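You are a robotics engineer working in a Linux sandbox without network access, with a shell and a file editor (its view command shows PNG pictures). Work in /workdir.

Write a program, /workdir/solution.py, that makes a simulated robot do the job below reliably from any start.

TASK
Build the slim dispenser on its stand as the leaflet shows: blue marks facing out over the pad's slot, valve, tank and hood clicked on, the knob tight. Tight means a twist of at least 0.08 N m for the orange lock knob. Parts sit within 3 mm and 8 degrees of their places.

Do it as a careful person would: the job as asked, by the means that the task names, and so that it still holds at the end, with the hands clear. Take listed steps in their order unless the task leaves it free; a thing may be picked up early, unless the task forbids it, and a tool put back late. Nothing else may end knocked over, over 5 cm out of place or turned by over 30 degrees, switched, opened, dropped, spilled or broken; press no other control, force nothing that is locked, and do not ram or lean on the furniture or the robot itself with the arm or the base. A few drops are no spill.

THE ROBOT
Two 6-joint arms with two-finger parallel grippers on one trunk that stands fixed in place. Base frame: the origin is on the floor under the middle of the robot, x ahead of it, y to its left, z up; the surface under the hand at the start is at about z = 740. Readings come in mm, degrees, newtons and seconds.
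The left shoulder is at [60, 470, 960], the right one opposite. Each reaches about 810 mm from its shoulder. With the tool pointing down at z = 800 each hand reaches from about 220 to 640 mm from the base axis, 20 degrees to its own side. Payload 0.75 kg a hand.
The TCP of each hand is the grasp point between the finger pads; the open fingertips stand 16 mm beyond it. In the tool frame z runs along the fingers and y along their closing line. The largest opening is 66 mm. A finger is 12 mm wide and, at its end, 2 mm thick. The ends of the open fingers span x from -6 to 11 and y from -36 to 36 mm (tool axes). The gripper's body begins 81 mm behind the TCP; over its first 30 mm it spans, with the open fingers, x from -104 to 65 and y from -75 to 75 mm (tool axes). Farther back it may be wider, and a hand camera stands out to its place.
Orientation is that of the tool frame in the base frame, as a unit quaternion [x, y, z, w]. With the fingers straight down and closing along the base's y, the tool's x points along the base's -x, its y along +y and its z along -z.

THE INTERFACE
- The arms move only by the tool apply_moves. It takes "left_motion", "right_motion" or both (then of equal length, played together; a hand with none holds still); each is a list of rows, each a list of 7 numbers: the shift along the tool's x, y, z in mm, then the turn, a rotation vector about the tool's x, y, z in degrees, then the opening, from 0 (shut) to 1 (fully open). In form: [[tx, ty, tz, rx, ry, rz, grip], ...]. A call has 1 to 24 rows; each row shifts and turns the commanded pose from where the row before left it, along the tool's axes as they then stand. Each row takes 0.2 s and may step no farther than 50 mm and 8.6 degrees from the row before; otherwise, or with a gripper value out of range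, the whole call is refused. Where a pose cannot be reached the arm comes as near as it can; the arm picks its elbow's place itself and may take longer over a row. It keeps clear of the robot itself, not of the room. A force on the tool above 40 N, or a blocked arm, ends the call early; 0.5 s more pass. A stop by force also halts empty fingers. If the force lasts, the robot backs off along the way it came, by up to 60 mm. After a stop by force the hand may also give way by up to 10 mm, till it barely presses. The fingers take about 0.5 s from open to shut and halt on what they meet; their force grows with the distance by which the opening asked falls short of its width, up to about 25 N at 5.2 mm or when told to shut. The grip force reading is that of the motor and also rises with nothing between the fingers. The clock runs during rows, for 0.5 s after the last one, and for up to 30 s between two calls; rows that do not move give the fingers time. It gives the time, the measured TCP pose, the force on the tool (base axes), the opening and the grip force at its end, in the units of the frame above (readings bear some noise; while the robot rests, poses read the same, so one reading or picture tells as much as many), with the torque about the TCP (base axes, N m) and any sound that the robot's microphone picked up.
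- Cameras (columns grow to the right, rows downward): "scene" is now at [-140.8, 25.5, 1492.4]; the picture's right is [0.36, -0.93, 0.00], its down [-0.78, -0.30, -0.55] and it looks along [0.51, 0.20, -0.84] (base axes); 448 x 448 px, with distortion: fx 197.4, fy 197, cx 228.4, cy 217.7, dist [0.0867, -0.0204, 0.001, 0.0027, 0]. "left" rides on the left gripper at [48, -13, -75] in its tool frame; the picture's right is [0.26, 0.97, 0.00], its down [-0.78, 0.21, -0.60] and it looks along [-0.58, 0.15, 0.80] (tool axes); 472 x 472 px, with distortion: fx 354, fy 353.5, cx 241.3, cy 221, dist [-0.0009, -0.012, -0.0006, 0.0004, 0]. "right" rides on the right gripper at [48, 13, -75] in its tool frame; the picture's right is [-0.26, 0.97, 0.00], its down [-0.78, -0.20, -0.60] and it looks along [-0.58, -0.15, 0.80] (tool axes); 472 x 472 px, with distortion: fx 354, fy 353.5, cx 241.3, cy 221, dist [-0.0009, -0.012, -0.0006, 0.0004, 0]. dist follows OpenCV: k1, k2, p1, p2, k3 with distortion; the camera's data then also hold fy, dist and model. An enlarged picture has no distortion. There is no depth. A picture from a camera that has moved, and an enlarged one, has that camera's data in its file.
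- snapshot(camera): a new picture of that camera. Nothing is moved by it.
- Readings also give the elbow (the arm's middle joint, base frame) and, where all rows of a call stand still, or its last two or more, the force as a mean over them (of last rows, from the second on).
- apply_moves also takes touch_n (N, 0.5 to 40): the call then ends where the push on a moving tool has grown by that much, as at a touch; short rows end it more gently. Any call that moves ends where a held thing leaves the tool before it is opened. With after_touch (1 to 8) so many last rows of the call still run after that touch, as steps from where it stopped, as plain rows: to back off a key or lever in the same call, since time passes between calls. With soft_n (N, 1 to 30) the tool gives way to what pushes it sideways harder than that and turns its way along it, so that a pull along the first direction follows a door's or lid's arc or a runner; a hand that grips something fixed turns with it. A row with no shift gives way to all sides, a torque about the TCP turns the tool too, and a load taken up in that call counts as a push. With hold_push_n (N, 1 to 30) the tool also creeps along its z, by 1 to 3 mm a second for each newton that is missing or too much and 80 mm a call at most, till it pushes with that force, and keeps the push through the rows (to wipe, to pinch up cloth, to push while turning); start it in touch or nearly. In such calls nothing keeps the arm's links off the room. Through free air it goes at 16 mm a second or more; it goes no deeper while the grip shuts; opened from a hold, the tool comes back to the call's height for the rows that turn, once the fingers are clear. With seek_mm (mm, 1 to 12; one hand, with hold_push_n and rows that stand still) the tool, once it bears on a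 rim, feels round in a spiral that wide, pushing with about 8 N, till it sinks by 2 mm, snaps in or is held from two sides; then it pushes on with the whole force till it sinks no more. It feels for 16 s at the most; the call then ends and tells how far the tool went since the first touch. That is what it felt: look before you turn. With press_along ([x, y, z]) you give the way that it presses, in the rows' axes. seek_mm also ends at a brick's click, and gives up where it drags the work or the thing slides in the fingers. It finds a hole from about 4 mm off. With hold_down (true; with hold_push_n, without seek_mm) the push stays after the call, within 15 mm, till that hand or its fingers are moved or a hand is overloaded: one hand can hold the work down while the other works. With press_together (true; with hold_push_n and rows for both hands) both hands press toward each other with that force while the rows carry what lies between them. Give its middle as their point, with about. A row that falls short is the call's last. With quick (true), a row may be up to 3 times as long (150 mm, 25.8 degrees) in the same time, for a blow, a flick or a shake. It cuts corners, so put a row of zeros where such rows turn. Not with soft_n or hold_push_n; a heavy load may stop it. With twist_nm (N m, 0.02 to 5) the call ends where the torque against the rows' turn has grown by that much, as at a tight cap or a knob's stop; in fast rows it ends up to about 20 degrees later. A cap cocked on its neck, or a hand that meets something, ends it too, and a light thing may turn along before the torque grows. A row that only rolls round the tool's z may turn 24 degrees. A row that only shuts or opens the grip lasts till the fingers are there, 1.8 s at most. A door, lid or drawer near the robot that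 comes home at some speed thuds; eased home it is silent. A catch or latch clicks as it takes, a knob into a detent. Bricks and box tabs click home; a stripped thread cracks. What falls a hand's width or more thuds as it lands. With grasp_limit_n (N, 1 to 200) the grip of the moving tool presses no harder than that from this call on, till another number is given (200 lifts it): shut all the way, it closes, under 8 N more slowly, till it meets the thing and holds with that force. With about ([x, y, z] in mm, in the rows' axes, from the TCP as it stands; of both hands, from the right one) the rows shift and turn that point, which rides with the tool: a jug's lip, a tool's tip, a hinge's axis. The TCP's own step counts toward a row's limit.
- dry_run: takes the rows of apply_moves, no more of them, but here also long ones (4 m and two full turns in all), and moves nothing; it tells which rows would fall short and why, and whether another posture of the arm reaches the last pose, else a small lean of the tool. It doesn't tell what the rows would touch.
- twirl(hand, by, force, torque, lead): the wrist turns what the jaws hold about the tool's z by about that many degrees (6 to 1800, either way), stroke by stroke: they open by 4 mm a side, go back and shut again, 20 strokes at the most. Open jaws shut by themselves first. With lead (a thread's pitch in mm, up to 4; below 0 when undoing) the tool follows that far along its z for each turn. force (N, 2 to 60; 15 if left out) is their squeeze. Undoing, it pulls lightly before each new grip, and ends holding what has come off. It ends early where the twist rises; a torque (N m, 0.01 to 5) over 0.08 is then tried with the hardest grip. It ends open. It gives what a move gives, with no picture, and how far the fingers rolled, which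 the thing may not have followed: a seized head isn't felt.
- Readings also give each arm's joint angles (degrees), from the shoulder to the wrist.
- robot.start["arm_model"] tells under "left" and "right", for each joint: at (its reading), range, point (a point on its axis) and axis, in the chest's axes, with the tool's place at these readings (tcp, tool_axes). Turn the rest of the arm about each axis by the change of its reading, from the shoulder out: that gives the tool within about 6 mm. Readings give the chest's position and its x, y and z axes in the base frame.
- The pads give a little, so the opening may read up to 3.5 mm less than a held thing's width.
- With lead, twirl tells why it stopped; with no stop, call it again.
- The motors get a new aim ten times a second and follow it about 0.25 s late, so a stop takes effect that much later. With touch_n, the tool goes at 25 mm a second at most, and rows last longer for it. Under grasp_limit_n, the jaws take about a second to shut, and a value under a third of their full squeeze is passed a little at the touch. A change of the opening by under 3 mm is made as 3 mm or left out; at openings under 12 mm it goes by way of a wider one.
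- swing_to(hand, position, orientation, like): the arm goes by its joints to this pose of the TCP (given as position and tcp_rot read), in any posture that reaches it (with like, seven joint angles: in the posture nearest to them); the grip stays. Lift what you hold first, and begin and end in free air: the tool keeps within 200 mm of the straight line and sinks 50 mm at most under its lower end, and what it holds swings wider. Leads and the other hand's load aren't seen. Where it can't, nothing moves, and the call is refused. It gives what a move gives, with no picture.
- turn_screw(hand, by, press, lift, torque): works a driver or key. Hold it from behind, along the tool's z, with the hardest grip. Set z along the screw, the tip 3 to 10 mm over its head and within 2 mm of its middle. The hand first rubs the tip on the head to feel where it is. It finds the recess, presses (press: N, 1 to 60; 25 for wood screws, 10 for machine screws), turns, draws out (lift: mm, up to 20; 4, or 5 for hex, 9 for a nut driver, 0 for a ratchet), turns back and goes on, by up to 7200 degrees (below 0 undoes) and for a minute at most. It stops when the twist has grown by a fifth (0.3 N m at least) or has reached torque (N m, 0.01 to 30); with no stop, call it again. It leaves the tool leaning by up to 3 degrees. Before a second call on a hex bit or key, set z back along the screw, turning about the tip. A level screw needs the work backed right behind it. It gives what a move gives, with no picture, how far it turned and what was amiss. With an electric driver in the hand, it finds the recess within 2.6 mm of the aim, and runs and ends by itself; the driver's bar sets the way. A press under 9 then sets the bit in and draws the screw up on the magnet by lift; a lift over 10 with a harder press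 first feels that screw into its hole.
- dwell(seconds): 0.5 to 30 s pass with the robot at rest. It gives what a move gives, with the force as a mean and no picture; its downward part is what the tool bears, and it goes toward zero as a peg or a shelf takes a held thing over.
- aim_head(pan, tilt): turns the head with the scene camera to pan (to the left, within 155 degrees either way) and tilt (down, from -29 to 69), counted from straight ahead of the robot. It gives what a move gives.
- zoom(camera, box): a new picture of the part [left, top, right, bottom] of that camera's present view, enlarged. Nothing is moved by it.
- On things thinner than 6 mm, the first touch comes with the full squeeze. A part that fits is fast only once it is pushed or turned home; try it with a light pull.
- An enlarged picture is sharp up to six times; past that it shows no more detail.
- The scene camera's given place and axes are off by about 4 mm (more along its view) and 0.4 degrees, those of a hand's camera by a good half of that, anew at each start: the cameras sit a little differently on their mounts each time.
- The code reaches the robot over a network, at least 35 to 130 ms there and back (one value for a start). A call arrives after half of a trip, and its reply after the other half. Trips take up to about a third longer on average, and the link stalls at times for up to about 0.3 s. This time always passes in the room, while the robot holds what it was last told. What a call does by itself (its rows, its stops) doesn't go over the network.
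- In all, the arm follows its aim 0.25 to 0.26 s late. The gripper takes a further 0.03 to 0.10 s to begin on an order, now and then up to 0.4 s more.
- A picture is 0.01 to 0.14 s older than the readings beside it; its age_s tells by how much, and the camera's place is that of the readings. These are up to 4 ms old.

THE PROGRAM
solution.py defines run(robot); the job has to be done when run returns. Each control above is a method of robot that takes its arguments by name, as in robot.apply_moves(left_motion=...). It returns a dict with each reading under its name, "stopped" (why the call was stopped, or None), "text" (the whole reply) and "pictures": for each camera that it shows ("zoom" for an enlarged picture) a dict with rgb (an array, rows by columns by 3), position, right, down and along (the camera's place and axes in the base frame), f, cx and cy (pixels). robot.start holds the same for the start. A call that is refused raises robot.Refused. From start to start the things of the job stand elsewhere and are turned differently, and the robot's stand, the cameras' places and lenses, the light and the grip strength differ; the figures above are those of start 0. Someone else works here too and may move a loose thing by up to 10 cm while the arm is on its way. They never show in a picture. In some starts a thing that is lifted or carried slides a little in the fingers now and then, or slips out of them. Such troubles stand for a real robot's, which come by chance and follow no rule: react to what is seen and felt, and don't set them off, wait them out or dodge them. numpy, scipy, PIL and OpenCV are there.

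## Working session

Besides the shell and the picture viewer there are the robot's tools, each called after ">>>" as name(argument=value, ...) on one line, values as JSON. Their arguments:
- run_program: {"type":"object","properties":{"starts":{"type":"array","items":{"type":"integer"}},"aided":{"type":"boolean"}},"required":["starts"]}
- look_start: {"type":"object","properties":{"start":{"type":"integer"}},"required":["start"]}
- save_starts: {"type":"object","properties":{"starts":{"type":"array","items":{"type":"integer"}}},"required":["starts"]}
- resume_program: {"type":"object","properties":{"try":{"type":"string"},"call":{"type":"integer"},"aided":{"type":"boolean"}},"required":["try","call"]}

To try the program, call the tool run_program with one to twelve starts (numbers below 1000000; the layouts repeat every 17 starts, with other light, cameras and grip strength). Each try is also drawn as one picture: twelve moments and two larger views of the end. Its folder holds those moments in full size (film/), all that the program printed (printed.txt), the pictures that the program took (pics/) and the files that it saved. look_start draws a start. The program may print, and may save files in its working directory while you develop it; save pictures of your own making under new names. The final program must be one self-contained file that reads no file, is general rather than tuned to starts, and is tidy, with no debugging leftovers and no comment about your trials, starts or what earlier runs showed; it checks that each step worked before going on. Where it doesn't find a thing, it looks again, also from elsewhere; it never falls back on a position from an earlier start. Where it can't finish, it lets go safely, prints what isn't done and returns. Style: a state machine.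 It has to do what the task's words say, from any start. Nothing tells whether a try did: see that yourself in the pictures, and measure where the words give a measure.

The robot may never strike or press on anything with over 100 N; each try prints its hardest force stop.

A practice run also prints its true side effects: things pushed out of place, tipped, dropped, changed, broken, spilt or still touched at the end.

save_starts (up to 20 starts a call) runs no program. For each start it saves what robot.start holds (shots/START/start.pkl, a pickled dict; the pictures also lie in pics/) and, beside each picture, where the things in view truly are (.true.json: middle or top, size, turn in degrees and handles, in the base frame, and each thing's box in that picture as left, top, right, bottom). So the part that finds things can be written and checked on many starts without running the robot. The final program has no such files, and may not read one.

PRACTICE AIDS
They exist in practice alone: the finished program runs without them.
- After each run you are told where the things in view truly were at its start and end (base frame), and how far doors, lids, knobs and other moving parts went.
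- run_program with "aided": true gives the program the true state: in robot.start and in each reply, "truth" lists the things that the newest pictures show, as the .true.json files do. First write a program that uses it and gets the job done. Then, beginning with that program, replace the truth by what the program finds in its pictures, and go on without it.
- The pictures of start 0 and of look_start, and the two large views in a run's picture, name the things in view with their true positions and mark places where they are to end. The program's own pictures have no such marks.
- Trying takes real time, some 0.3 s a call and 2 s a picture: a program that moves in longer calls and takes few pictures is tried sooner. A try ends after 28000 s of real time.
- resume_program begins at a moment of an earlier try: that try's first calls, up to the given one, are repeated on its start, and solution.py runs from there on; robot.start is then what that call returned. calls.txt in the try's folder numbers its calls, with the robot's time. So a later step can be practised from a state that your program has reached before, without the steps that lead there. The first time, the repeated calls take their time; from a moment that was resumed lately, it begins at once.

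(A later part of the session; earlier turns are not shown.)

```bash
cd /workdir && cat src/a_geom.py src/b_things.py
```

```text
from functools import lru_cache
from itertools import product, takewhile

import cv2
import numpy as np
from scipy.spatial.transform import Rotation

# --------------------------------------------------------------------------- poses

UP = np.array([0.0, 0.0, 1.0])


def unit(v):
    v = np.asarray(v, float)
    return v / max(np.linalg.norm(v), 1e-12)


def turn(vector):
    """Rotation matrix of a rotation vector in degrees."""
    return cv2.Rodrigues(np.radians(np.asarray(vector, float)))[0]


def turns_about(axis, degrees):
    """Rotation matrices about one axis for an array of angles."""
    K, a = np.cross(np.eye(3), axis), np.radians(degrees)[..., None, None]
    return np.eye(3) + np.sin(a) * K + (1 - np.cos(a)) * (K @ K)


def turn_of(matrix):
    """Rotation vector in degrees of a rotation matrix or pose."""
    return Rotation.from_matrix(matrix[:3, :3]).as_rotvec(degrees=True)


def pose(position=(0, 0, 0), rotation=None):
    T = np.eye(4)
    T[:3, 3] = position
    if rotation is not None:
        T[:3, :3] = rotation
    return T


def spin(x=0.0, y=0.0, z=0.0):
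    return pose(rotation=turn([x, y, z]))


def shift(x=0.0, y=0.0, z=0.0):
    return pose((x, y, z))


def inv(T):
    return pose(-T[:3, :3].T @ T[:3, 3], T[:3, :3].T)


def apply(T, points):
    return np.asarray(points, float) @ T[:3, :3].T + T[:3, 3]


def angle(a, b):
    return np.degrees(np.arccos(np.clip(unit(a) @ unit(b), -1, 1)))


def align(a, b):
    """Shortest rotation that takes direction a to direction b."""
    axis = np.cross(unit(a), unit(b))
    if np.linalg.norm(axis) < 1e-9:
        axis = np.cross(a, (0.31, 0.87, 0.38))
    return turn(unit(axis) * angle(a, b))


def turned_about(T, point, rotation):
    return pose(point) @ pose(rotation=rotation) @ pose(-np.asarray(point)) @ T


def heading(v):
    return np.degrees(np.arctan2(v[..., 1], v[..., 0]))


def wrap(degrees, period=360.0):
    return (degrees + period / 2) % period - period / 2


def blend(A, B, share):
    return pose(A[:3, 3] + share * (B[:3, 3] - A[:3, 3]), A[:3, :3] @ turn(share * turn_of(inv(A) @ B)))


def gap(A, B):
    """Distance in mm and in degrees between two poses."""
    return np.linalg.norm(A[:3, 3] - B[:3, 3]), np.linalg.norm(turn_of(inv(A) @ B))


# --------------------------------------------------------------------------- shapes

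def lathe(profile, paint, at=(0, 0), sides=32):
    """Skin of revolution; the profile of (radius, z) runs up the outside and inward over the top."""
    a = np.arange(sides) * 2 * np.pi / sides
    rings = [np.c_[at[0] + max(r, 0.01) * np.cos(a), at[1] + max(r, 0.01) * np.sin(a), np.full(sides, z)]
             for r, z in profile]
    return np.array(rings), paint


def prism(profile, paint, at=(0, 0)):
    """Skin of rectangles; the profile holds (half length in x, half length in y, z)."""
    corners = np.array([[1, 1], [-1, 1], [-1, -1], [1, -1]])
    rings = [np.c_[corners * np.maximum([hx, hy], 0.01) + at, np.full(4, z)] for hx, hy, z in profile]
    return np.array(rings), paint


def block(hx, hy, z0, z1, paint, at=(0, 0)):
    return prism([(0, 0, z0), (hx, hy, z0), (hx, hy, z1), (0, 0, z1)], paint, at)


def pillow(hx, hy, z0, z1, r, paint):
    """A block with its edges rounded to the radius r."""
    arc = np.radians(np.linspace(0, 90, 6))
    a = (arc + np.radians([[0], [90], [180], [270]])).ravel()
    core = np.repeat([[1, 1], [-1, 1], [-1, -1], [1, -1]], len(arc), axis=0) * (hx - r, hy - r)
    levels = [(np.sin(b), z0 + r - r * np.cos(b)) for b in arc] + [(np.cos(b), z1 - r + r * np.sin(b)) for b in arc]
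    rings = [np.c_[core + max(r * out, 0.01) * np.c_[np.cos(a), np.sin(a)], np.full(len(a), z)] for out, z in levels]
    return np.array([rings[0] * (0.001, 0.001, 1), *rings, rings[-1] * (0.001, 0.001, 1)]), paint


def moved(skin, T):
    return apply(T, skin[0]), skin[1]


class Shape:
    """Quad mesh with its creases. The rim of an open skin counts as a crease, so a flat skin is a printed mark."""

    def __init__(self, skins):
        quads, paints, ends, sides, rims = [], [], [], [], []
        for rings, paint in skins:
            k, n = rings.shape[:2]
            ahead = np.roll(rings, -1, axis=1)
            face = len(paints) + np.arange((k - 1) * n).reshape(k - 1, n)
            quads.append(np.stack([rings[:-1], ahead[:-1], ahead[1:], rings[1:]], 2).reshape(-1, 4, 3))
            paints += [paint] * face.size
            ends += [np.stack([rings, ahead], 2).reshape(-1, 2, 3), np.stack([rings[:-1], rings[1:]], 2).reshape(-1, 2, 3)]
            sides += [np.stack([np.r_[face[:1], face], np.r_[face, face[-1:]]], 2).reshape(-1, 2),
                      np.stack([np.roll(face, 1, axis=1), face], 2).reshape(-1, 2)]
            rims += [np.repeat(np.isin(np.arange(k), (0, k - 1)), n), np.zeros(face.size, bool)]
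        self.quads, self.paints = np.concatenate(quads), np.array(paints)
        normals = np.cross(self.quads[:, 2] - self.quads[:, 0], self.quads[:, 3] - self.quads[:, 1])
        self.areas = np.linalg.norm(normals, axis=1) / 2
        self.normals = normals / np.maximum(2 * self.areas, 1e-12)[:, None]
        self.middles = self.quads.mean(1)
        self.ends, self.sides = np.concatenate(ends), np.concatenate(sides)
        bend = np.einsum('ij,ij->i', self.normals[self.sides[:, 0]], self.normals[self.sides[:, 1]])
        self.crease = (bend < 0.93) | np.concatenate(rims)
        self.usable = np.linalg.norm(self.ends[:, 1] - self.ends[:, 0], axis=1) > 0.1
        self.points = self.quads.reshape(-1, 3)
        self.low, self.high = self.points.min(0), self.points.max(0)
        self.middle = (self.low + self.high) / 2
        self.radius = np.linalg.norm(self.points - self.middle, axis=1).max()

    def facing(self, eye):
        return np.einsum('ij,ij->i', self.normals, eye - self.middles) > 0

    def hides(self, eye, points, slack=0.6):
        """Which points lie behind this shape as seen from the eye (all in the shape's frame)."""
        front = self.facing(eye) & (self.areas > 0.01)
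        q, normals = self.quads[front] - eye, self.normals[front]
        rays = points - eye
        length = np.linalg.norm(rays, axis=1)
        rays = (rays / length[:, None]).astype(np.float32)
        inside = np.ones((len(points), len(q)), bool)
        for i in range(4):
            inside &= rays @ np.cross(q[:, i], q[:, (i + 1) % 4]).astype(np.float32).T <= 1e-4
        row, col = np.nonzero(inside)
        slope = np.minimum(np.einsum('ij,ij->i', rays[row], normals[col]), -1e-6)
        depth = np.einsum('ij,ij->i', q[col, 0], normals[col]) / slope
        hidden = np.zeros(len(points), bool)
        hidden[row[(depth > 0) & (depth < length[row] - np.minimum(slack / np.sqrt(-slope), 5 * slack))]] = True
        return hidden

    def edge_samples(self, eye, spacing):
        """Edge numbers and shares along them for the creases and outlines that face the eye."""
        front = self.facing(eye)[self.sides]
        outline = front[:, 0] != front[:, 1]
        edges = np.nonzero(self.usable & (outline | (self.crease & front.any(1))))[0]
        a, b = self.ends[edges, 0] - eye, self.ends[edges, 1] - eye
        seen = np.linalg.norm(np.cross(a, b), axis=1) / np.linalg.norm(a + b, axis=1) * 2
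        marks = np.r_[0, np.cumsum(seen)]
        along = np.arange(spacing / 2, marks[-1], spacing)
        index = np.searchsorted(marks, along) - 1
        return edges[index], (along - marks[index]) / seen[index]

    def on_edges(self, edges, shares):
        a, b = self.ends[edges, 0], self.ends[edges, 1]
        return a + shares[:, None] * (b - a), (b - a) / np.linalg.norm(b - a, axis=1)[:, None]

    def face_samples(self, eye, count):
        """Points spread over the faces that the eye sees, with their paints."""
        rays = eye - self.middles
        weight = self.areas * np.maximum(np.einsum('ij,ij->i', self.normals, rays), 0)
        marks = np.cumsum(weight)
        k = np.arange(count)
        face = np.searchsorted(marks, (k + 0.5) / count * marks[-1])
        s, t = (0.1 + 0.8 * (k * 0.7549 % 1))[:, None], (0.1 + 0.8 * (k * 0.5698 % 1))[:, None]
        q = self.quads[face]
        points = (1 - t) * ((1 - s) * q[:, 0] + s * q[:, 1]) + t * ((1 - s) * q[:, 3] + s * q[:, 2])
        keep = ~self.hides(eye, points, 0.02)
        return points[keep], self.paints[face[keep]]


class Solid:
    """A box or an upright cylinder that the hands have to keep clear of."""

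    def __init__(self, half, z0, z1, at=(0, 0), placed=np.eye(4)):
        self.round = np.isscalar(half)
        self.half = np.r_[np.ones(2) * half, (z1 - z0) / 2]
        self.placed = placed @ shift(at[0], at[1], (z0 + z1) / 2)
        self.radius = np.linalg.norm(self.half)

    def distance(self, T, points):
        """Signed distances from the points to this solid of a thing at the pose T."""
        T = T @ self.placed
        local = np.abs((points - T[:3, 3]) @ T[:3, :3])
        if self.round:
            local = np.c_[np.hypot(local[:, 0], local[:, 1]), local[:, 2]]
        over = local - self.half[self.round:]
        return np.linalg.norm(np.maximum(over, 0), axis=1) + np.minimum(over.max(1), 0)

    def surface(self, spacing):
        axes = [np.linspace(-h, h, int(2 * h / spacing) + 2) for h in self.half]
        grid = np.stack(np.meshgrid(*axes), -1).reshape(-1, 3)
        grid = grid[(np.abs(grid) > self.half - 1e-6).any(1)]
        if self.round:
            grid[:, :2] *= np.minimum(self.half[0] / np.maximum(np.hypot(grid[:, 0], grid[:, 1]), 1e-6), 1)[:, None]
        return apply(self.placed, grid)


# --------------------------------------------------------------------------- the things of the job

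TABLE = 740.0


class Kind:
    """What a thing looks like and the room it takes. `turns` lists the turns about z that leave it the same
    (None: all of them) and `tilts` the ways it can come to lie: the first `usual` ones are the likeliest, and it may
    be put down in those that `steady` numbers. `seat` is its place in the stand's frame."""

    def __init__(self, skins, solids, turns=(0,), tilts=((0, 0),), usual=1, steady=(), main=None, seat=np.eye(4)):
        self.skins, self.shape, self.solids, self.turns, self.seat = skins, Shape(skins), solids, turns, seat
        self.usual, self.main = usual, main or skins[0][1]
        self.rests = [self.resting(tilt) for tilt in tilts]
        self.steady = [self.rests[i] for i in steady]
        self.surface = np.concatenate([solid.surface(8.0) for solid in solids])

    def resting(self, tilt):
        """Its pose over the point beneath its middle, when it lies on a level top with that tilt."""
        T = spin(*tilt)
        return shift(*-apply(T, self.shape.middle)[:2], -apply(T, self.shape.points)[:, 2].min()) @ T


def dot(radius, z, paint, at=(0, 0)):
    return lathe([(radius, z + 0.05), (0, z + 0.05)], paint, at, 16)


def on_front(skin, x, z):
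    """Moves a flat mark onto the face that looks along -x."""
    return moved(skin, shift(x - 0.05, 0, z) @ spin(y=-90))


STAND = Kind(
    [prism([(55, 50, 0), (55, 50, 3.8), (0, 0, 3.8)], 'steel', (5, 0)),
     prism([(10.3, 21.6, 3.8), (10.3, 21.6, 30)], 'steel', (22.5, 0)),
     block(40.4, 28, 30, 36, 'dark', (-7.6, 0)),
     prism([(29.7, 24.75, 36), (29.7, 24.75, 42), (27.7, 22.75, 45), (26.55, 21.6, 45), (26.55, 21.6, 36)], 'dark'),
     lathe([(12, 36), (12, 50), (7.5, 50), (6, 48.4), (6, 30)], 'dark'),
     prism([(6.5, 21.6, 36), (6.5, 21.6, 52), (5, 20.1, 52), (3.4, 19.4, 40.8), (3.4, 19.4, 36)], 'dark', (-41.6, 0))]
    + [dot(4, 3.8, 'steel', (5 + x, y)) for x in (-45, 45) for y in (-40, 40)],
    [Solid((55, 50), 0, 4, (5, 0)), Solid((11, 22), 4, 30, (22.5, 0)), Solid((40.5, 28), 30, 36, (-7.5, 0)),
     Solid((30, 25), 36, 45), Solid(12, 36, 50), Solid((6.5, 21.6), 36, 52, (-41.6, 0))], main='dark')

RACK = Kind(
    [block(25, 75, 0, 34, 'brown'), dot(3.8, 34.3, 'steel', (18, -68)), dot(3.8, 34.3, 'steel', (-18, 68))]
    + [dot(6.2, 34, 'dark', (0, y)) for y in (-50, 0, 50)],
    [Solid((25, 75), 0, 34)], turns=(0, 180))

HOLDER = Kind(
    [block(20, 35, 0, 4, 'brown'), block(11.5, 27, 4, 20.6, 'brown')],
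    [Solid((20, 35), 0, 4), Solid((11.5, 27), 0, 21)], turns=(0, 180))

PANEL = shift(-21.5, 0, 134.5) @ spin(y=-60)
LEAFLET = Kind(
    [moved(prism([(150, 210, 0), (0, 0, 0)], 'white'), PANEL)],
    [Solid((151, 210), -5, 0, placed=PANEL), Solid((97, 210), 0, 4)])

NOZZLE = Kind(
    [lathe([(0, 0), (2, 0), (5.15, 5.6), (5.15, 29), (12, 29), (12, 40), (7.4, 40), (5.9, 38.6), (5.9, 31.8), (0, 31.8)], 'white')],
    [Solid(5.2, 0, 29), Solid(12, 29, 40)], turns=None, tilts=((0, 0), (0, 73.7), (0, 180)), steady=(1,), seat=shift(z=22))

PUMP = Kind(
    [lathe([(0, 0), (3.6, 0), (5.15, 2), (5.15, 8), (14.1, 8), (14.1, 24), (13.5, 24), (13.5, 36), (7.4, 36), (5.9, 34.6),
            (5.9, 27.5), (0, 27.5)], 'blue')],
    [Solid(5.2, 0, 8), Solid(14, 8, 36)], turns=None, tilts=((0, 0), (0, 90), (0, 180)), steady=(1,), seat=shift(z=54))

VALVE = Kind(
    [lathe([(0, 0), (3.6, 0), (5.15, 2), (5.15, 8), (11, 8), (11, 18), (10, 19), (0, 19)], 'red'), dot(3.9, 19, 'dark')],
    [Solid(5.2, 0, 8), Solid(11, 8, 19)], turns=None, tilts=((0, 0), (0, 47), (0, 90), (0, 180)), steady=(1,), seat=shift(z=82.3))

TANK = Kind(
    [prism([(33, 28, 66), (33, 28, 142), (29.5, 24.4, 142), (29.5, 24.4, 148), (0, 0, 148)], 'white'),
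     prism([(0, 0, 63), (29.9, 24.9, 63), (29.9, 24.9, 0), (33, 28, 0), (33, 28, 66)], 'dark'),
     lathe([(21.1, 148), (21.1, 152.1), (17.9, 152.1), (16.5, 150.7), (16.5, 148.1)], 'white'),
     on_front(prism([(71, 15.5, 0), (0, 0, 0)], 'blue'), -33, 71)],
    [Solid((33, 28), 63, 142), Solid((29.5, 24.5), 142, 148), Solid(21, 148, 152)]
    + [Solid((1.5, 28), 0, 63, (x, 0)) for x in (-31.5, 31.5)] + [Solid((33, 1.5), 0, 63, (0, y)) for y in (-26.5, 26.5)],
    tilts=((90, 0), (-90, 0), (0, 0), (0, 90), (0, -90), (0, 180)), usual=2, steady=(0, 1, 2), seat=shift(z=36))

PAD = Kind(
    [pillow(6.9, 23, 17, 63, 3.1, 'grey'), block(2.8, 18.5, 0, 17, 'grey'), on_front(dot(12.1, 0, 'blue'), -6.9, 46.3)],
    [Solid((7, 23), 17, 63), Solid((3, 18.5), 0, 17)], tilts=((0, 90), (0, -90), (90, 0), (-90, 0), (0, 180)), steady=(0, 1), seat=shift(-41.6, 0, 36))

STRAINER = Kind(
    [lathe([(0, 0), (13, 0), (15.1, 2), (15.1, 26.2), (20.3, 26.2), (20.3, 37), (12.9, 37), (12.9, 3), (0, 3)], 'yellow')],
    [Solid(15.1, 0, 26), Solid(20.4, 26, 37)], turns=None, tilts=((0, 0), (0, 78), (0, 180)), steady=(0, 1), seat=shift(z=160.6))

HOOD = Kind(
    [prism([(0, 0, 21), (30, 25, 21), (30, 25, 0), (32.95, 27.9, 0), (32.95, 27.9, 24), (0, 0, 24)], 'dark'),
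     lathe([(3.05, 24), (3.05, 32.7), (2, 34), (0, 34)], 'steel', sides=16)],
    [Solid((33, 28), 0, 24), Solid(3, 24, 34)], turns=(0, 180), tilts=((0, 0), (159, 0), (0, 162), (90, 0), (0, 90)), steady=(0, 4), seat=shift(z=178))

KNOB = Kind(
    [lathe([(0, 11), (3.6, 11), (3.6, 0), (13.3, 0), (13.3, 12.4), (11.8, 14), (0, 14)], 'orange')],
    [Solid(13.3, 0, 14)], turns=None, tilts=((0, 0), (0, 90), (0, 180)), steady=(0, 1), seat=shift(z=203))

MARKS = dict(                           # points on the blue marks, which look along -x
    tank=np.array([(-33, y, z) for y in (-13, 13) for z in range(10, 140, 15)]),
    pad=np.array([(-7, y, 46 + z) for y in (-6, 0, 6) for z in (-6, 0, 6)]))
PARTS = dict(nozzle=NOZZLE, pump=PUMP, valve=VALVE, tank=TANK, pad=PAD, strainer=STRAINER, hood=HOOD, knob=KNOB)
FIXTURES = dict(stand=STAND, rack=RACK, holder=HOLDER, leaflet=LEAFLET)
STORED = dict(rack=dict(pump=shift(0, 0, 26), valve=shift(0, -50, 26)), holder=dict(pad=shift(z=4)))

NEIGHBOUR = Kind(                       # the next work place along the bench, in the stand's frame
    [moved(LEAFLET.skins[0], shift(219, 650)), block(20, 20, 0, 66, 'blue', (-20, 480)), block(70, 60, 0, 135, 'steel', (10, 650))],
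    [Solid((151, 230), -60, 5, placed=shift(219, 650) @ PANEL), Solid(22, 0, 66, (-20, 480)), Solid((110, 65), 0, 140, (-10, 650))])


def loaded(fixture):
    """A fixture together with the parts that it holds at first."""
    skins = [moved(skin, T) for name, T in STORED[fixture].items() for skin in PARTS[name].skins]
    return Kind(FIXTURES[fixture].skins + skins, FIXTURES[fixture].solids)

# --------------------------------------------------------------------------- the gripper

WIDEST = 66.0
TIP = np.array([2.9, 0.0, 16.3])        # between the fingertips, in the tool's frame
BODY = [Solid((32, 75), -125, -81), Solid((52, 26), -160, -81, (-52, 0)), Solid((33, 28), -125, -70, (33, 0)),
        Solid((36, 40), -230, -125)]


def finger_ring(width, back):
    """Corners of one finger's cross-section, so many mm behind its tip."""
    inner, outer = width / 2 - 0.08 + 0.102 * min(back, 62), width / 2 + 1.7 + 0.441 * min(back, 55)
    low, high = -2.1 - 0.36 * min(back, 75), 7.9 + 0.197 * back if back <= 55 else 30
    return [(x, y, TIP[2] - back) for x, y in ((high, outer), (low, outer), (low, inner), (high, inner))]


@lru_cache(16)
def finger_shape(width):
    """Both fingers with their cut-outs; only the edges near the tips are fit for measuring."""
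    rings = np.array([finger_ring(width, back) for back in (90, 64, 55, 42, 0, 0)])
    rings[-1] += 0.999 * (rings[-1].mean(0) - rings[-1])
    notch = np.array([(x, width / 2 - 0.13 + 0.102 * back, TIP[2] - back) for x, back in ((5.6, 37.7), (1.75, 17.7), (-5.4, 37.7))])
    notch = np.array([notch, notch + 0.999 * (notch.mean(0) - notch)])
    shape = Shape([(skin, 'dark') for one in (rings, notch) for skin in (one, (one * (1, -1, 1))[:, ::-1])])
    shape.usable &= shape.ends[:, :, 2].max(1) > -10
    return shape


@lru_cache(16)
def gripper_points(width):
    """Points all over the gripper, with the room that each of them needs."""
    rings = np.array([finger_ring(width, back) for back in (0, 4, 9, 15, 22, 30, 38, 46, 55, 64, 76)])
    finger = np.r_[rings, (rings + np.roll(rings, 1, axis=1)) / 2].reshape(-1, 3)
    points = np.concatenate([finger, finger * (1, -1, 1)] + [solid.surface(18.0) for solid in BODY])
    return points, np.minimum(0.5 + 0.1 * (TIP[2] - points[:, 2]), 9.0)


def leaning(tip, azimuth, lean):
    """Tool pose with the fingertips at a point; it leans from straight down toward the azimuth, camera underneath."""
    return pose(tip, turn([0, 0, azimuth]) @ turn([0, -lean, 0]) @ np.diag([-1.0, 1.0, -1.0])) @ pose(-TIP)


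def backed(T, mm):
    return T @ shift(z=-mm)


def raised(T, mm):
    return shift(z=mm) @ T
```

```bash
cd /workdir && cat src/i_plan.py
```

```text
# --------------------------------------------------------------------------- choosing hands, grips and places

STANDOFF = 80.0                         # how far back from a grip the hand takes its first look
LIFT = 35.0
REGRIP = 4.0                            # the price of putting a part down and taking it anew
HOLDS = dict(                           # the width between the fingers, and from where to where along the part's z
    nozzle=(24, 29, 40), pump=(28, 13, 36), valve=(22, 8, 19), tank=(56, 112, 142), pad=(46, 38, 61),
    strainer=(40.6, 26, 37), hood=(56, 4, 24), knob=(26.6, 0.5, 14))
PASSING = dict(                         # how far above its seat a part clears all that it goes into or over
    nozzle=29, pump=8, valve=8, tank=66, pad=16, strainer=26, hood=20, knob=9)


class Grip:
    """The tool's pose in a part's frame."""

    def __init__(self, T, width, cost=0.0):
        self.pose, self.width, self.cost, self.opening = T, width, cost, min(width + 18, WIDEST)


@lru_cache
def grips(name):
    """The grips on a part, leaving out those that its symmetry repeats. The tank is as broad as the jaws open, so
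    lying flat it is taken by the step under its neck or by the wall at its open end."""
    kind, (width, low, high) = PARTS[name], HOLDS[name]
    found = []
    for lean in np.outer((0, 15, 25, 35, 45, 55, 70, 90, 110, 125, 135, 145, 155, 180), (1, -1)).flat[1:-1]:
        sine, cosine = np.sin(np.radians(lean)), np.cos(np.radians(lean))
        z = (low + high) / 2 - max((high - low) / 2 - 1.3 - 5 * abs(sine), 0) * np.clip(2 * cosine, -1, 1)
        found.append(Grip(leaning((2 * sine, 0, z), 0, lean), width))
        if kind is TANK and abs(lean) <= 70:
            found.append(Grip(leaning((0, -8 * sine, 143 + 5 * abs(sine)), 90, lean), 59, 1.0))
        if kind is TANK and abs(lean) >= 125:
            found += [Grip(leaning((x, 16 * sine, 14 * cosine ** 2 + 2), 90, lean), 3, 1.0) for x in (-31.5, 31.5)]
    if kind.turns == (0,):
        found += [Grip(spin(z=180) @ grip.pose, grip.width, grip.cost) for grip in found]
    return [grip for grip in found if min(
        solid.distance(np.eye(4), apply(grip.pose, gripper_points(grip.opening)[0])).min() for solid in kind.solids) > 0.3]


def alike(kind, T):
    """The poses that look the same as T, as far as they can be gripped."""
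    turns = kind.turns or heading(-T[2]) + np.arange(0, 360, 15 if abs(T[2, 2]) > 0.95 else 180)
    return np.array([T @ spin(z=a) for a in turns])


def rise(world, part):
    """How far a part is lifted before it may go sideways."""
    off_seat = part.middle - apply(world.stand.pose @ part.kind.seat, part.shape.middle)
    return max(LIFT, PASSING[part.name] + 20 - off_seat[2]) if np.hypot(off_seat[0], off_seat[1]) < 20 else LIFT


class Move:
    """A hand takes a part with a grip and brings it to a goal, which is its seat or a place on the table."""

    def __init__(self, cost, part, hand, grip, goal, seats):
        self.cost, self.part, self.hand, self.grip, self.goal, self.seats = cost, part, hand, grip, goal, seats
        self.start = part.pose


class Planner:
    """Finds the cheapest chain of moves that brings a part to its seat, by way of the table where need be.

    Place 0 is where the part is, place 1 its seat and the others lie on the table. Each place has a row for each of
    the poses that look alike there, and `prices` holds what it costs a hand to be at a row with a grip. The prices
    are varied after setbacks, so that another way gets its turn. With `shun`, the first move has to end on the table
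    and well away from that point."""

    def __init__(self, world, part, setbacks=0, without=(), shun=None):
        self.world, self.part, self.without, self.shun = world, part, [part, *without], shun
        holder = next((hand for hand in world.hands if hand.held is part), None)
        self.grips = grips(part.name) + ([Grip(inv(part.local), holder.held_width + 1.5)] if holder else [])
        self.whims = np.random.default_rng(setbacks).random((2, 1, len(self.grips))) * min(0.7 * max(setbacks - 1, 0), 3)
        self.rows, self.places = np.zeros((0, 4, 4)), np.zeros(0, int)
        self.prices, self.checked = np.zeros((2, 0, len(self.grips))), set()
        self.add((part.pose[None] if holder else alike(part.kind, part.pose))[None], rise(world, part))
        self.add(alike(part.kind, world.stand.pose @ part.kind.seat)[None], PASSING[part.name] + 20)
        if holder:
            self.prices[:, 0] = np.inf
            self.prices[world.hands.index(holder), 0, -1] = 0
            self.checked.add((world.hands.index(holder), 0, len(self.grips) - 1))

    def add(self, poses, lift, crowding=0.0):
        """Adds places, each given as its rows."""
        rows = poses.reshape(-1, 4, 4)
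        tools = rows[:, None] @ np.array([grip.pose for grip in self.grips])
        lean = np.degrees(np.arccos(np.clip(-tools[..., 2, 2], -1, 1))) * np.where(tools[..., 2, 0] < 0.01, 1, -1)
        base = (np.minimum(abs(lean - 25), abs(lean + 25) + 20) / 40) ** 2 + [grip.cost for grip in self.grips]
        base += np.repeat(np.ones(len(poses)) * crowding, poses.shape[1])[:, None]
        usable = (abs(lean) < 75) & (abs(tools[..., 2, 1]) < 0.45)
        usable &= (tools[..., 2, :3] @ BODY_SHAPE.points.T).min(-1) + tools[..., 2, 3] > TABLE + 8
        prices, T = np.full((2, *base.shape), np.inf), tools[usable]
        for i, hand in enumerate(self.world.hands):
            prices[i][usable] = base[usable] + hand.strain(T) + hand.strain(backed(T, STANDOFF)) / 2 + hand.strain(raised(T, lift)) / 2
        first = self.places[-1] + 1 if len(self.places) else 0
        self.places = np.r_[self.places, first + np.repeat(np.arange(len(poses)), poses.shape[1])]
        self.rows, self.prices = np.r_[self.rows, rows], np.concatenate([self.prices, prices + self.whims], 1)

    def add_table(self):
        world, kind = self.world, self.part.kind
        spots = apply(world.stand.pose, list(product(range(-200, 161, 30), range(-300, 401, 35), [2])))
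        spots = spots[np.minimum(world.inset(spots), world.spare(spots, self.without)) > 25]
        box = np.array(list(product(*np.linspace(kind.shape.low, kind.shape.high, 3).T)))
        for rest in kind.steady:
            upright = abs(rest[2, 2]) > 0.99
            span = 360 if not upright else 360 // len(kind.turns) if kind.turns else 1
            turned = np.array([alike(kind, spin(z=yaw) @ rest) for yaw in range(0, span, 15)])
            outline = spots[:, None, None] + np.array([apply(T, box) * (1, 1, 0) for T in turned[:, 0]])
            room = np.minimum(world.inset(outline) + 10, world.spare(outline, self.without)).min(-1)
            poses = np.array([shift(x, y, TABLE) for x, y, _ in spots])[:, None, None] @ turned
            self.add(poses[room > 14], LIFT, (np.maximum(50 - room[room > 14], 0) / 25) ** 2)

    def tightness(self, i, row, k):
        """The price of the room that a hand has at a row, coming and going with its fingers open."""
        hand, grip = self.world.hands[i], self.grips[k]
        T, spares = self.rows[row] @ grip.pose, []
        opening = min(grip.width + 12, WIDEST) if self.places[row] else grip.opening
        for P in [backed(T, back) for back in (0, 10, 30, 55, STANDOFF)] + [raised(T, LIFT)]:
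            q = hand.posture(P)
            spares.append(-1 if q is None else self.world.clearance(hand, q, opening, self.without, None, self.world.other(hand).home))
            if spares[-1] < 0:
                return np.inf
        return 2 * (max(8 - min(spares[1:]), 0) / 8) ** 2

    def chain(self):
        """The cheapest chain at present prices: its cost, and the hand, row and grip at which each move starts and ends."""
        starts = np.searchsorted(self.places, np.arange(self.places[-1] + 1))
        value = np.full(len(starts), np.inf)
        for _ in range(4):
            value[:2] = np.inf, 0
            arriving = self.prices + value[self.places, None]
            leaving = self.prices + arriving.min(1, keepdims=True)
            value = REGRIP + np.minimum.reduceat(leaving.min((0, 2)), starts)
        steps, place, cost = [], 0, None
        while place != 1 and len(steps) < 8:
            ends = arriving
            if place == 0 and self.shun is not None:
                near = (self.places == 1) | (np.linalg.norm(self.rows[:, :2, 3] - self.shun[:2], axis=1) < 140)
                ends = np.where(near[:, None], np.inf, arriving)
            rows = np.nonzero(self.places == place)[0]
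            total = self.prices[:, rows] + ends.min(1, keepdims=True)
            i, row, k = np.unravel_index(total.argmin(), total.shape)
            cost = total.min() if cost is None else cost
            if cost == np.inf:
                break
            steps += [(i, rows[row], k), (i, ends[i, :, k].argmin(), k)]
            place = self.places[steps[-1][1]]
        return cost, steps

    def solved(self):
        """The cheapest chain whose every step has had its room checked."""
        for _ in range(400):
            cost, steps = self.chain()
            unchecked = set(steps) - self.checked
            if not unchecked:
                return cost, steps
            for step in unchecked:
                self.prices[step] += self.tightness(*step)
            self.checked |= unchecked
        return np.inf, []

    def first_move(self):
        cost, steps = self.solved()
        if cost > REGRIP + 2:
            self.add_table()
            cost, steps = self.solved()
        if not steps:
            return None
        (i, start, k), (_, end, _) = steps[:2]
        grip = self.grips[k]
        turned = inv(self.part.pose) @ self.rows[start]
        return Move(cost, self.part, self.world.hands[i], Grip(turned @ grip.pose, grip.width),
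                    inv(self.world.stand.pose) @ self.rows[end] @ inv(turned), self.places[end] == 1)


def cheapest(options, surcharge):
    """The best of the pairs of price and option, once a costly surcharge is added to those that could still win."""
    best = np.inf, None
    for cost, option in sorted(options, key=lambda pair: pair[0]):
        if cost >= best[0] - 0.1:
            break
        best = min(best, (cost + surcharge(option), option), key=lambda pair: pair[0])
    return best


def vantage(world, hand, points, across=np.zeros(3), without=(), leans=(30, 45, 58), distances=(170, 230, 300, 380)):
    """A pose from which the hand's camera sees the points, as far as can be at right angles to `across`."""
    centre, mount = points.mean(0), hand.camera.local
    sight = unit(mount[:3, 2] - 0.33 * mount[:3, 1])
    blockers = [(thing.shape, thing.pose) for thing in world.known(without)] + world.other(hand).blockers(False)
    options = []
    for azimuth in heading(centre - hand.chain.shoulder) + np.arange(-90, 91, 15):
        for lean in leans:
            for distance in distances:
                T = leaning((0, 0, 0), azimuth, lean)
                way = T[:3, :3] @ sight
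                T[:3, 3] = centre - way * distance - T[:3, :3] @ mount[:3, 3]
                options.append((hand.strain(T) + distance / 200 + 2 * (way @ across) ** 2 + way[2] ** 2, T))

    def surcharge(T):
        if world.clearance(hand, hand.posture(T), WIDEST) < 20:
            return np.inf
        return 8 * blocked(apply(T, mount[:3, 3]), points, blockers).mean()

    return cheapest(options, surcharge)[1]


def widest_arc(world, part, point, opening):
    """The hand that can circle farthest round an upright with its fingertips at a point on it, and its poses on the
    way, clockwise and relative to that point. The less the tool leans, the truer it runs."""
    options = []
    for hand, lean in product(world.hands, (0, 15, 25, 35, 45)):
        def easy(T):
            T = pose(point) @ T
            return (hand.strain(T) < 2.5 and hand.posture(backed(T, 45)) is not None
                    and world.clearance(hand, hand.posture(raised(T, 10)), opening, [part], None, world.other(hand).home) > 2)

        ahead = heading(point - hand.chain.shoulder)
        left, right = (list(takewhile(easy, (leaning((0, 0, 0), ahead + side * a, lean) for a in range(0, 91, 5)))) for side in (1, -1))
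        if left:
            options.append((5 * len(left + right) - 1.5 * lean, hand, left[:0:-1] + right))
    if not options:
        raise Setback('no hand can get at the top of the %s' % part.name)
    return max(options, key=lambda option: option[0])[1:]
```

```bash
cd /workdir && cat src/k_build.py
```

```text
# --------------------------------------------------------------------------- the job

SUPPORT = dict(nozzle='stand', pump='nozzle', valve='pump', tank='stand', pad='stand', strainer='tank', hood='tank', knob='hood')
RIM = dict(PASSING, tank=9, hood=6)     # how far above its seat a part meets the rim that it goes into or over
INSIDE = dict(                          # and from where on it is caught there, so that pulling it back could undo the stack
    nozzle=15, pump=4.5, valve=4.5, tank=4.5, pad=8, strainer=20, hood=3.3, knob=8)
PROUD = dict(valve=1.5, tank=1.5, hood=1.5, knob=6.2)   # and how far it rests till it is clicked or screwed on
SETTLING = dict(strainer=0, knob=1)     # N; these go down by themselves, and a push would only rock the stack
CLICKS = ('valve', 'tank', 'hood')
TOPS = dict(                            # the opening and the height at which the fingertips press on a part
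    nozzle=(17, 40), pump=(19, 36), valve=(0, 19), tank=(36, 152), pad=(0, 63), strainer=(31, 37), hood=(40, 24))
BASE = np.array(list(product((-48, 33), (-28, 28), (29, 52))))          # the regions that are watched while a part goes on
TOP = np.array(list(product((-33, 33), (-28, 28), (160, 187))))
TWIST = 0.11                            # N m; what the knob needs, with a margin for the reading
PATIENCE = 10                           # setbacks with one part before giving up


class Builder:
    """The state machine. Each state is a method that returns the next one."""

    def __init__(self, robot):
        self.world, self.refusal = World(robot), robot.Refused
        self.link, self.todo = self.world.link, list(PARTS)
        self.move = self.hand = self.part = self.shun = self.arc = self.trouble = None
        self.setbacks = self.pecks = self.presses = self.unheard = 0
        self.heights, self.twists, self.drag = [], [], None

    def run(self):
        state = self.wake
        while state:
            try:
                state = state()
            except (Setback, self.refusal) as trouble:
                self.setbacks, self.trouble = self.setbacks + 1, trouble
                state = self.recover if self.setbacks < PATIENCE + 4 else None
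        print('Not fitted: %s; %s.' % (', '.join(self.todo), self.trouble) if self.todo else 'The dispenser is built.')

    # ----------------------------------------------------------------------- finding and choosing

    def wake(self):
        for hand in self.world.hands:
            self.world.gauge(hand)
        return self.survey

    def survey(self):
        world = self.world
        for hand in world.hands:
            world.park(hand)
        if not self.todo or self.setbacks >= PATIENCE:
            return None
        view = world.panorama()
        if self.setbacks and self.part and self.unsupported(0):
            self.take_stock(view)
        world.search(view, self.todo, self.part if self.part and self.part.name == self.todo[0] else None)
        return self.plan if world.things[self.todo[0]].found else self.scout

    def take_stock(self, view):
        """Puts the parts that are no longer on their seats back on the list."""
        things = self.world.things
        for name in reversed(PARTS):
            if name not in self.todo:
                things[name].found = self.world.observe(view, things[name]) is not False
        self.todo = [name for name in PARTS if name in self.todo or not things[name].found]

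    def scout(self):
        """Looks for the next part with the hands' cameras, on its seat and from over several places of the bench."""
        world = self.world
        due = world.things[self.todo[0]]
        places = [(x, y, TABLE) for x, y in ((350, -170), (330, 50), (350, 270), (520, 200), (520, -110))]
        for place in [apply(world.stand.pose @ due.kind.seat, due.shape.middle)] * world.stand.found + places:
            hand = world.hands[int(place[1] < 0)]
            T = vantage(world, hand, np.array([place]), leans=(-15, 0, 15, 30), distances=(330, 400))
            if T is not None:
                world.travel(hand, T)
                hand.drift()
                world.search(hand.lens.view(), [name for name in self.todo if not world.things[name].found], due)
                world.park(hand)
            if due.found:
                return self.plan
        raise Setback('the %s is nowhere to be seen' % due.name)

    def plan(self):
        """Chooses the next move: of the next part, or else of a later one that is in its way."""
        world = self.world
        part = self.part = world.things[self.todo[0]]
        if self.mounted() and (self.presses < 4 or part.kind in (HOOD, KNOB)):      # pulling these would undo the stack
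            return self.wind if part.kind is KNOB and not self.tight() else self.press
        self.shun, self.pecks, self.presses, self.heights, self.twists = None, 0, 0, [], []
        self.move = Planner(world, part, self.setbacks).first_move()
        for other in sorted(self.near(part, 120), key=lambda thing: np.linalg.norm(thing.middle - part.middle)):
            if self.move is None and other.name in self.todo and Planner(world, part, without=[other]).first_move():
                self.shun = part.middle
                self.move = Planner(world, other, self.setbacks, shun=self.shun).first_move()
        if self.move is None:
            raise Setback('no hand can take the %s' % part.name)
        self.hand, self.part = self.move.hand, self.move.part
        return self.approach

    def near(self, part, reach):
        return [thing for thing in self.world.known([part]) if thing.name not in ('leaflet', 'neighbour')
                and np.linalg.norm(thing.middle - part.middle) < reach + thing.shape.radius]

    # ----------------------------------------------------------------------- picking up

    def gripping(self):
        """The tool's pose for the planned grip, as the part lies now."""
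        return self.part.pose @ self.move.grip.pose

    def confirm(self, others=()):
        """Measures the part with the hand that is about to take it."""
        part = self.part
        part.found = bool(self.world.look(self.hand.lens, [part, *others], part.corners))
        if not part.found or max(gap(part.pose, self.move.start)) > 30:
            raise Setback('the %s is not where it was' % part.name)

    def approach(self):
        self.hand.arm.set_opening(self.move.grip.opening)
        self.world.travel(self.hand, backed(self.gripping(), STANDOFF))
        self.part.loosen(lying_cover(2.0, 2.0), self.part.middle)
        self.confirm(self.near(self.part, 50))
        return self.grasp

    def grasp(self):
        hand, part = self.hand, self.part
        hand.glide(backed(self.gripping(), 35))
        for back in (14, 3):
            self.confirm()
            hand.steer(backed(self.gripping(), back))
        self.confirm()
        for _ in range(3):
            hand.creep(self.gripping())
            if np.linalg.norm(hand.miss(self.gripping())) < 1.2:
                break
        hand.arm.touching = True
        hand.arm.set_opening(0, grasp_limit_n=200)
        if abs(hand.width - self.move.grip.width + 1.3) > 3:
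            raise Setback('the fingers missed the %s' % part.name)
        hand.drift()
        hand.held, hand.held_width = part, hand.width
        part.hang_on(hand.tool)
        self.inspect()
        return self.lift

    def inspect(self):
        """Measures how the part sits in the fingers."""
        hand, part = self.hand, self.part
        for mm, degrees in ((1.0, 2.0), (4.0, 8.0)):
            part.loosen(spread(mm, degrees), apply(hand.pose, TIP))
            if self.world.look(hand.lens, [part]) is not False:
                return
        raise Setback('the %s does not show in the fingers' % part.name)

    def lift(self):
        self.hand.glide(raised(self.hand.pose, rise(self.world, self.part)), 7)
        self.hand.arm.touching = False
        self.inspect()
        return self.carry

    # ----------------------------------------------------------------------- putting in place

    def support(self):
        return self.world.things[SUPPORT[self.part.name]]

    def unsupported(self, misses=2):
        """Whether the top of the stack has been missed in more views than that."""
        return self.support().kind in (TANK, HOOD) and self.support().name not in self.todo and self.support().misses > misses

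    def seat(self):
        """Where the part belongs, going by the thing that it goes on."""
        return self.support().pose @ inv(self.support().kind.seat) @ self.part.kind.seat

    def offset(self):
        """How far the part is to the side of its seat and above it, in mm, and how far it is turned from it."""
        error, turns = inv(self.seat()) @ self.part.pose, self.part.kind.turns
        turned = min(gap(error, spin(z=a))[1] for a in turns) if turns else angle(error[:3, 2], UP)
        return np.hypot(error[0, 3], error[1, 3]), error[2, 3], turned

    def mounted(self):
        aside, height, turned = self.offset()
        return aside < 3.5 and turned < 9 and -4 < height < INSIDE[self.part.name] + 0.7

    def placing(self, height=0.0):
        """The tool's pose that holds the part so high over its goal. After misses, the aim circles round the seat."""
        under = self.support() if self.move.seats else self.world.stand
        dither = turn(UP * 137 * self.pecks)[0] * np.clip(0.25 * (self.pecks - 2), 0, 0.9)
        return pose(dither + UP * height) @ under.pose @ inv(under.kind.seat) @ self.move.goal @ inv(self.part.local)

    def foot(self):
        return self.part.local[:3, 3]

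    def miss(self, height=0.0):
        """From so high over its goal to where the foot of the part is."""
        return self.hand.miss(self.placing(height), self.foot())

    def carry(self):
        world, hand, part = self.world, self.hand, self.part
        aside = self.setbacks >= PATIENCE or self.unsupported()
        move = Planner(world, part, shun=world.stand.middle if aside else self.shun).first_move()
        if move is None:
            raise Setback('there is no place for the %s' % part.name)
        self.move = move
        world.travel(hand, self.placing(PASSING[part.name] + 30 if move.seats else LIFT))
        self.inspect()
        if not move.seats:
            return self.set_down
        joint = apply(self.seat(), part.shape.points[::3] * (1, 1, 0) + UP * (RIM[part.name] + 2))
        self.watch()
        T = vantage(world, world.other(hand), joint, unit(joint.mean(0) - hand.camera.pose[:3, 3]), [part])
        if T is not None:
            world.travel(world.other(hand), T)
        return self.align

    def watch(self):
        """Measures the part against what it goes on, with each camera that has them in sight, and gives what each one
        tells. Where a camera misses it, the part or the arm is not where it seems, and it looks again with more doubt."""
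        world, part = self.world, self.part
        site = np.r_[part.corners, apply(world.stand.pose, BASE if part.kind.seat[2, 3] < 100 else TOP)]
        things = list(dict.fromkeys([part, self.support(), world.stand] + [world.things['tank']] * (part.kind is PAD)))
        before, seen = part.pose, []
        if part.name in MARKS and not part.marked:
            world.look(world.head, [part])
        for hand in world.hands:
            if hand.lens.covers(part.corners) and gap(hand.camera.pose, part.pose)[0] < 450:
                seen.append(world.look(hand.lens, things, site))
                if seen[-1] is False:
                    frame, doubt = (self.hand.tool, spread(5.0, 1.0)) if self.hand.held else (part, spread(3.0, 4.0))
                    frame.loosen(doubt, part.middle)
                    seen[-1] = world.look(hand.lens, things, site)
        if gap(before, part.pose)[1] > 90:
            raise Setback('the %s faces the wrong way' % part.name)
        return seen

    def align(self):
        """Brings the part down to just over the rim, in line with it. The hood has next to no play."""
        hand, name = self.hand, self.part.name
        rim = RIM[name]
        for height in sorted({PASSING[name] + 17, rim + 17, rim + 10}, reverse=True):
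            if height < self.miss()[2] + 2:
                if False in self.watch() and not self.pecks and self.setbacks < 3:
                    raise Setback('the cameras disagree about the %s' % name)
                hand.steer(self.placing(height), self.foot())
        for _ in range(3):
            self.watch()
            error = twist_between(hand.pose, self.placing())[3:]
            if np.linalg.norm(error) < 1.5 and (name != 'hood' or abs(error[2]) < 0.4):
                break
            hand.glide(self.placing(rim + 8), 6)
        if self.unsupported():
            raise Setback('the %s is not on its seat' % self.support().name)
        hand.creep(self.placing(rim + 4), self.foot())
        self.watch()
        for _ in range(4):
            miss = self.miss(rim)
            if np.hypot(miss[0], miss[1]) < 0.7:
                break
            hand.creep(self.placing(rim + max(miss[2] - 0.5, 2)), self.foot())
        return self.insert

    def set_down(self):
        self.hand.glide(self.placing(12), 6)
        self.hand.descend(self.placing(), self.foot())
        return self.release

    def insert(self):
        """Lowers the part onto its seat. Where it lands on the rim instead, it is lifted off for another go."""
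        hand, name = self.hand, self.part.name
        before, proud = self.miss()[2], PROUD.get(name, 0)
        for _ in range(3):
            hand.descend(self.placing(proud), self.foot(), RIM[name] - proud)
            if not proud + 2.5 < self.miss()[2] < RIM[name] - 1:
                break
        hand.bear((SETTLING.get(name, 4),))
        self.support().loosen(spread(0.3, 0.1), self.support().middle)
        self.inspect()
        self.watch()
        _, height, turned = self.offset()
        sinking = proud + 2.5 < height < min(before, RIM[name]) - 1.5
        if height < INSIDE[name] and turned < (4 if name == 'hood' else 8) and not sinking:
            return self.click if name in CLICKS else self.release
        hand.bear((0,))
        if sinking:
            return self.insert
        hand.creep(self.placing(max(RIM[name] + 5, height + 4)), self.foot())
        hand.arm.touching = False
        self.pecks += 1
        if self.pecks % 8 == 0:
            raise Setback('the %s does not go in' % name)
        return self.align

    def click(self):
        self.hand.bear((10, 16, 22), self.latched)
        self.hand.bear((1,))
        return self.release

    def release(self):
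        hand, part = self.hand, self.part
        hand.held = None
        part.hang_on(self.world.stand)
        hand.arm.set_opening(hand.held_width + 14)
        hand.withdraw()
        if not self.move.seats:
            part.loosen(spread(1.5, 2.0), part.middle)
        return self.verify if self.move.seats else self.survey

    # ----------------------------------------------------------------------- making fast

    def latched(self):
        """Whether as many catches were heard to hold as there should be by now."""
        wanted = sum(name not in self.todo[1:] for name in CLICKS)
        return self.link.snaps - self.link.pops + self.unheard >= wanted

    def reach_top(self, thing, height, opening):
        """Brings the handiest hand near to the top of a part that sits in its place."""
        world, point = self.world, apply(thing.pose, UP * height)
        hand, self.arc = widest_arc(world, thing, point, opening)
        self.hand = hand
        world.park(world.other(hand))
        hand.arm.set_opening(opening)
        world.travel(hand, backed(pose(point) @ self.arc[len(self.arc) // 2], 45))
        self.review()

    def review(self):
        """Measures the part anew where it sits."""
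        for thing, doubt in ((self.support(), spread(0.5, 0.2)), (self.part, spread(1.5, 1.5))):
            if thing is not self.world.stand:
                thing.loosen(doubt, thing.middle)
        self.part.found = any(self.watch())
        if not self.part.found or not self.mounted():
            raise Setback('the %s is not on its seat' % self.part.name)

    def press(self):
        """Presses the part home with the fingertips, and all that lies under it. The catches do not take under a
        push on the knob, so the fingertips go on the hood to both sides of it. A loose part is also set upright."""
        thing = self.support() if self.part.kind is KNOB else self.part
        opening, height = TOPS[thing.name]
        self.presses += 1
        self.reach_top(thing, height, opening)
        hand, T = self.hand, self.arc[len(self.arc) // 2]
        edge = TIP + (5 * (T[2, 0] < -0.1), 0, 0)

        def touching(above):
            return pose(apply(thing.pose, UP * height) + UP * above - apply(T, edge)) @ T

        hand.glide(touching(10), 8)
        self.watch()
        hand.creep(touching(4), edge)
        hand.descend(touching(0), edge)
        if thing.name in CLICKS:
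            hand.bear((6, 11, 16, 21, 26)[:3 + self.presses], self.latched)
        else:
            hand.bear((3,))
            hand.creep(pose((apply(self.seat(), UP * height) - apply(thing.pose, UP * height)) * (1, 1, 0)) @ hand.pose)
            hand.bear((8,))
        hand.bear((3,))
        hand.glide(raised(hand.pose, 15), 15)
        hand.withdraw()
        return self.verify

    def around(self, i, sunk=0.0):
        """A pose of the arc round the knob. Leaning fingers reach a little past its axis, so as not to slide off."""
        ahead = self.arc[i][:3, 2] * (1, 1, 0)
        return pose(apply(self.part.pose, UP * (4 + 3 * np.linalg.norm(ahead) - sunk)) + 5 * ahead) @ self.arc[i]

    def stroke(self, stops, grip):
        """Turns the knob along the arc with a grip of so many N. Gives the mean of the twists read at the stops after
        the first, or None where the fingers lost hold."""
        hand, first, twists = self.hand, stops[0], []
        here = min(range(len(self.arc)), key=lambda i: gap(self.arc[i], hand.pose)[1])
        hand.circle([self.around(i) for i in [*range(here, first, -1), first]])
        self.review()
        for _ in range(2):
            if np.linalg.norm(hand.miss(self.around(first))) > 0.6:
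                hand.creep(self.around(first))
        hand.arm.touching = True
        if grip:
            hand.arm.set_opening(0, grasp_limit_n=grip)
        for start, end in zip(stops, stops[1:]):
            if hand.arm.follow([hand.as_read(self.around(i, (i - first) / (stops[-1] - first))) for i in range(start + 1, end + 1)]):
                hand.arm.set_opening(42)
                hand.withdraw()
                return None
            twists.append(hand.twist_about(self.part.middle))
        hand.arm.set_opening(42)
        hand.arm.touching = False
        return np.mean(twists)

    def tight(self):
        return sum(twist > TWIST for twist in self.twists) >= 2

    def wind(self):
        """Brings the open fingers round the knob."""
        self.reach_top(self.part, 6, 42)
        self.hand.glide(self.around(len(self.arc) // 2), 8)
        self.drag = None
        return self.run_down

    def run_down(self):
        """Runs the knob down its thread, with a grip so light that it hardly rocks the stack."""
        stalled = len(self.heights) > 3 and self.heights[-4] - 0.3 < self.heights[-1] < 3
        if stalled or len(self.heights) * len(self.arc) > 700:
            return self.tighten
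        held = self.stroke((0, len(self.arc) - 1), 1.5) is not None
        self.heights.append(self.offset()[1])
        return self.run_down if held else self.wind

    def tighten(self):
        """Turns the knob on in short, firm strokes, which slip when it is tight. The twist on it is what the arm
        reads beyond its own drag, as felt with open fingers."""
        stops = np.unique(np.clip(len(self.arc) // 2 + np.array([-5, 0, 2, 4]), 0, len(self.arc) - 1))
        if self.drag is None:
            self.drag = self.stroke(stops, 0)
            return self.wind if self.drag is None else self.tighten
        if len(self.twists) > 60:
            raise Setback('the knob does not get tight')
        twist = self.stroke(stops, min(9 + 1.5 * sum(twist > TWIST / 2 for twist in self.twists), 18))
        self.twists.append(0.0 if twist is None else twist - self.drag)
        if twist is None:
            return self.wind
        if not self.tight():
            return self.tighten
        self.hand.withdraw()
        return self.verify

    def verify(self):
        """Goes on to the next part only when this one is seen to be home and heard to be fast."""
        part = self.part
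        self.review()
        if part.kind is KNOB and not self.tight():
            return self.wind
        (_, height, turned), fast = self.offset(), self.latched() or part.name not in PROUD
        if self.presses < 4 and not (fast and (height < 1.3 and turned < 3.5 or part.kind is KNOB or self.presses > 1)):
            return self.press
        if height > 2.5 + (part.kind is KNOB) or not (fast or self.setbacks > 2):
            raise Setback('the %s does not go home' % part.name)
        if part.name in PROUD:
            self.unheard = sum(name not in self.todo[1:] for name in CLICKS) - self.link.snaps + self.link.pops
        part.put(self.world.stand.pose @ part.kind.seat, spread(0.4, 0.3), self.world.stand)
        self.todo.remove(part.name)
        self.setbacks = self.presses = 0
        return self.survey

    # ----------------------------------------------------------------------- setbacks

    def recover(self):
        """Carries on with a part that is still in the fingers; else backs the hands off and looks at everything anew."""
        world = self.world
        for hand in world.hands:
            if hand.held and hand.width < hand.held_width - 2.5:
                hand.held.found, hand.held = False, None
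            if hand.held:
                world.park(world.other(hand))
                if self.move.seats and self.mounted():
                    return self.release
                low = world.clearance(hand, hand.q, hand.width, [hand.held], (hand.held.kind, hand.held.local)) < 10
                return self.lift if low else self.carry
            if hand.arm.touching or world.clearance(hand, hand.q, hand.width) < 10:
                hand.arm.set_opening(hand.width + 14)
                hand.withdraw()
        return self.survey


def run(robot):
    Builder(robot).run()
```

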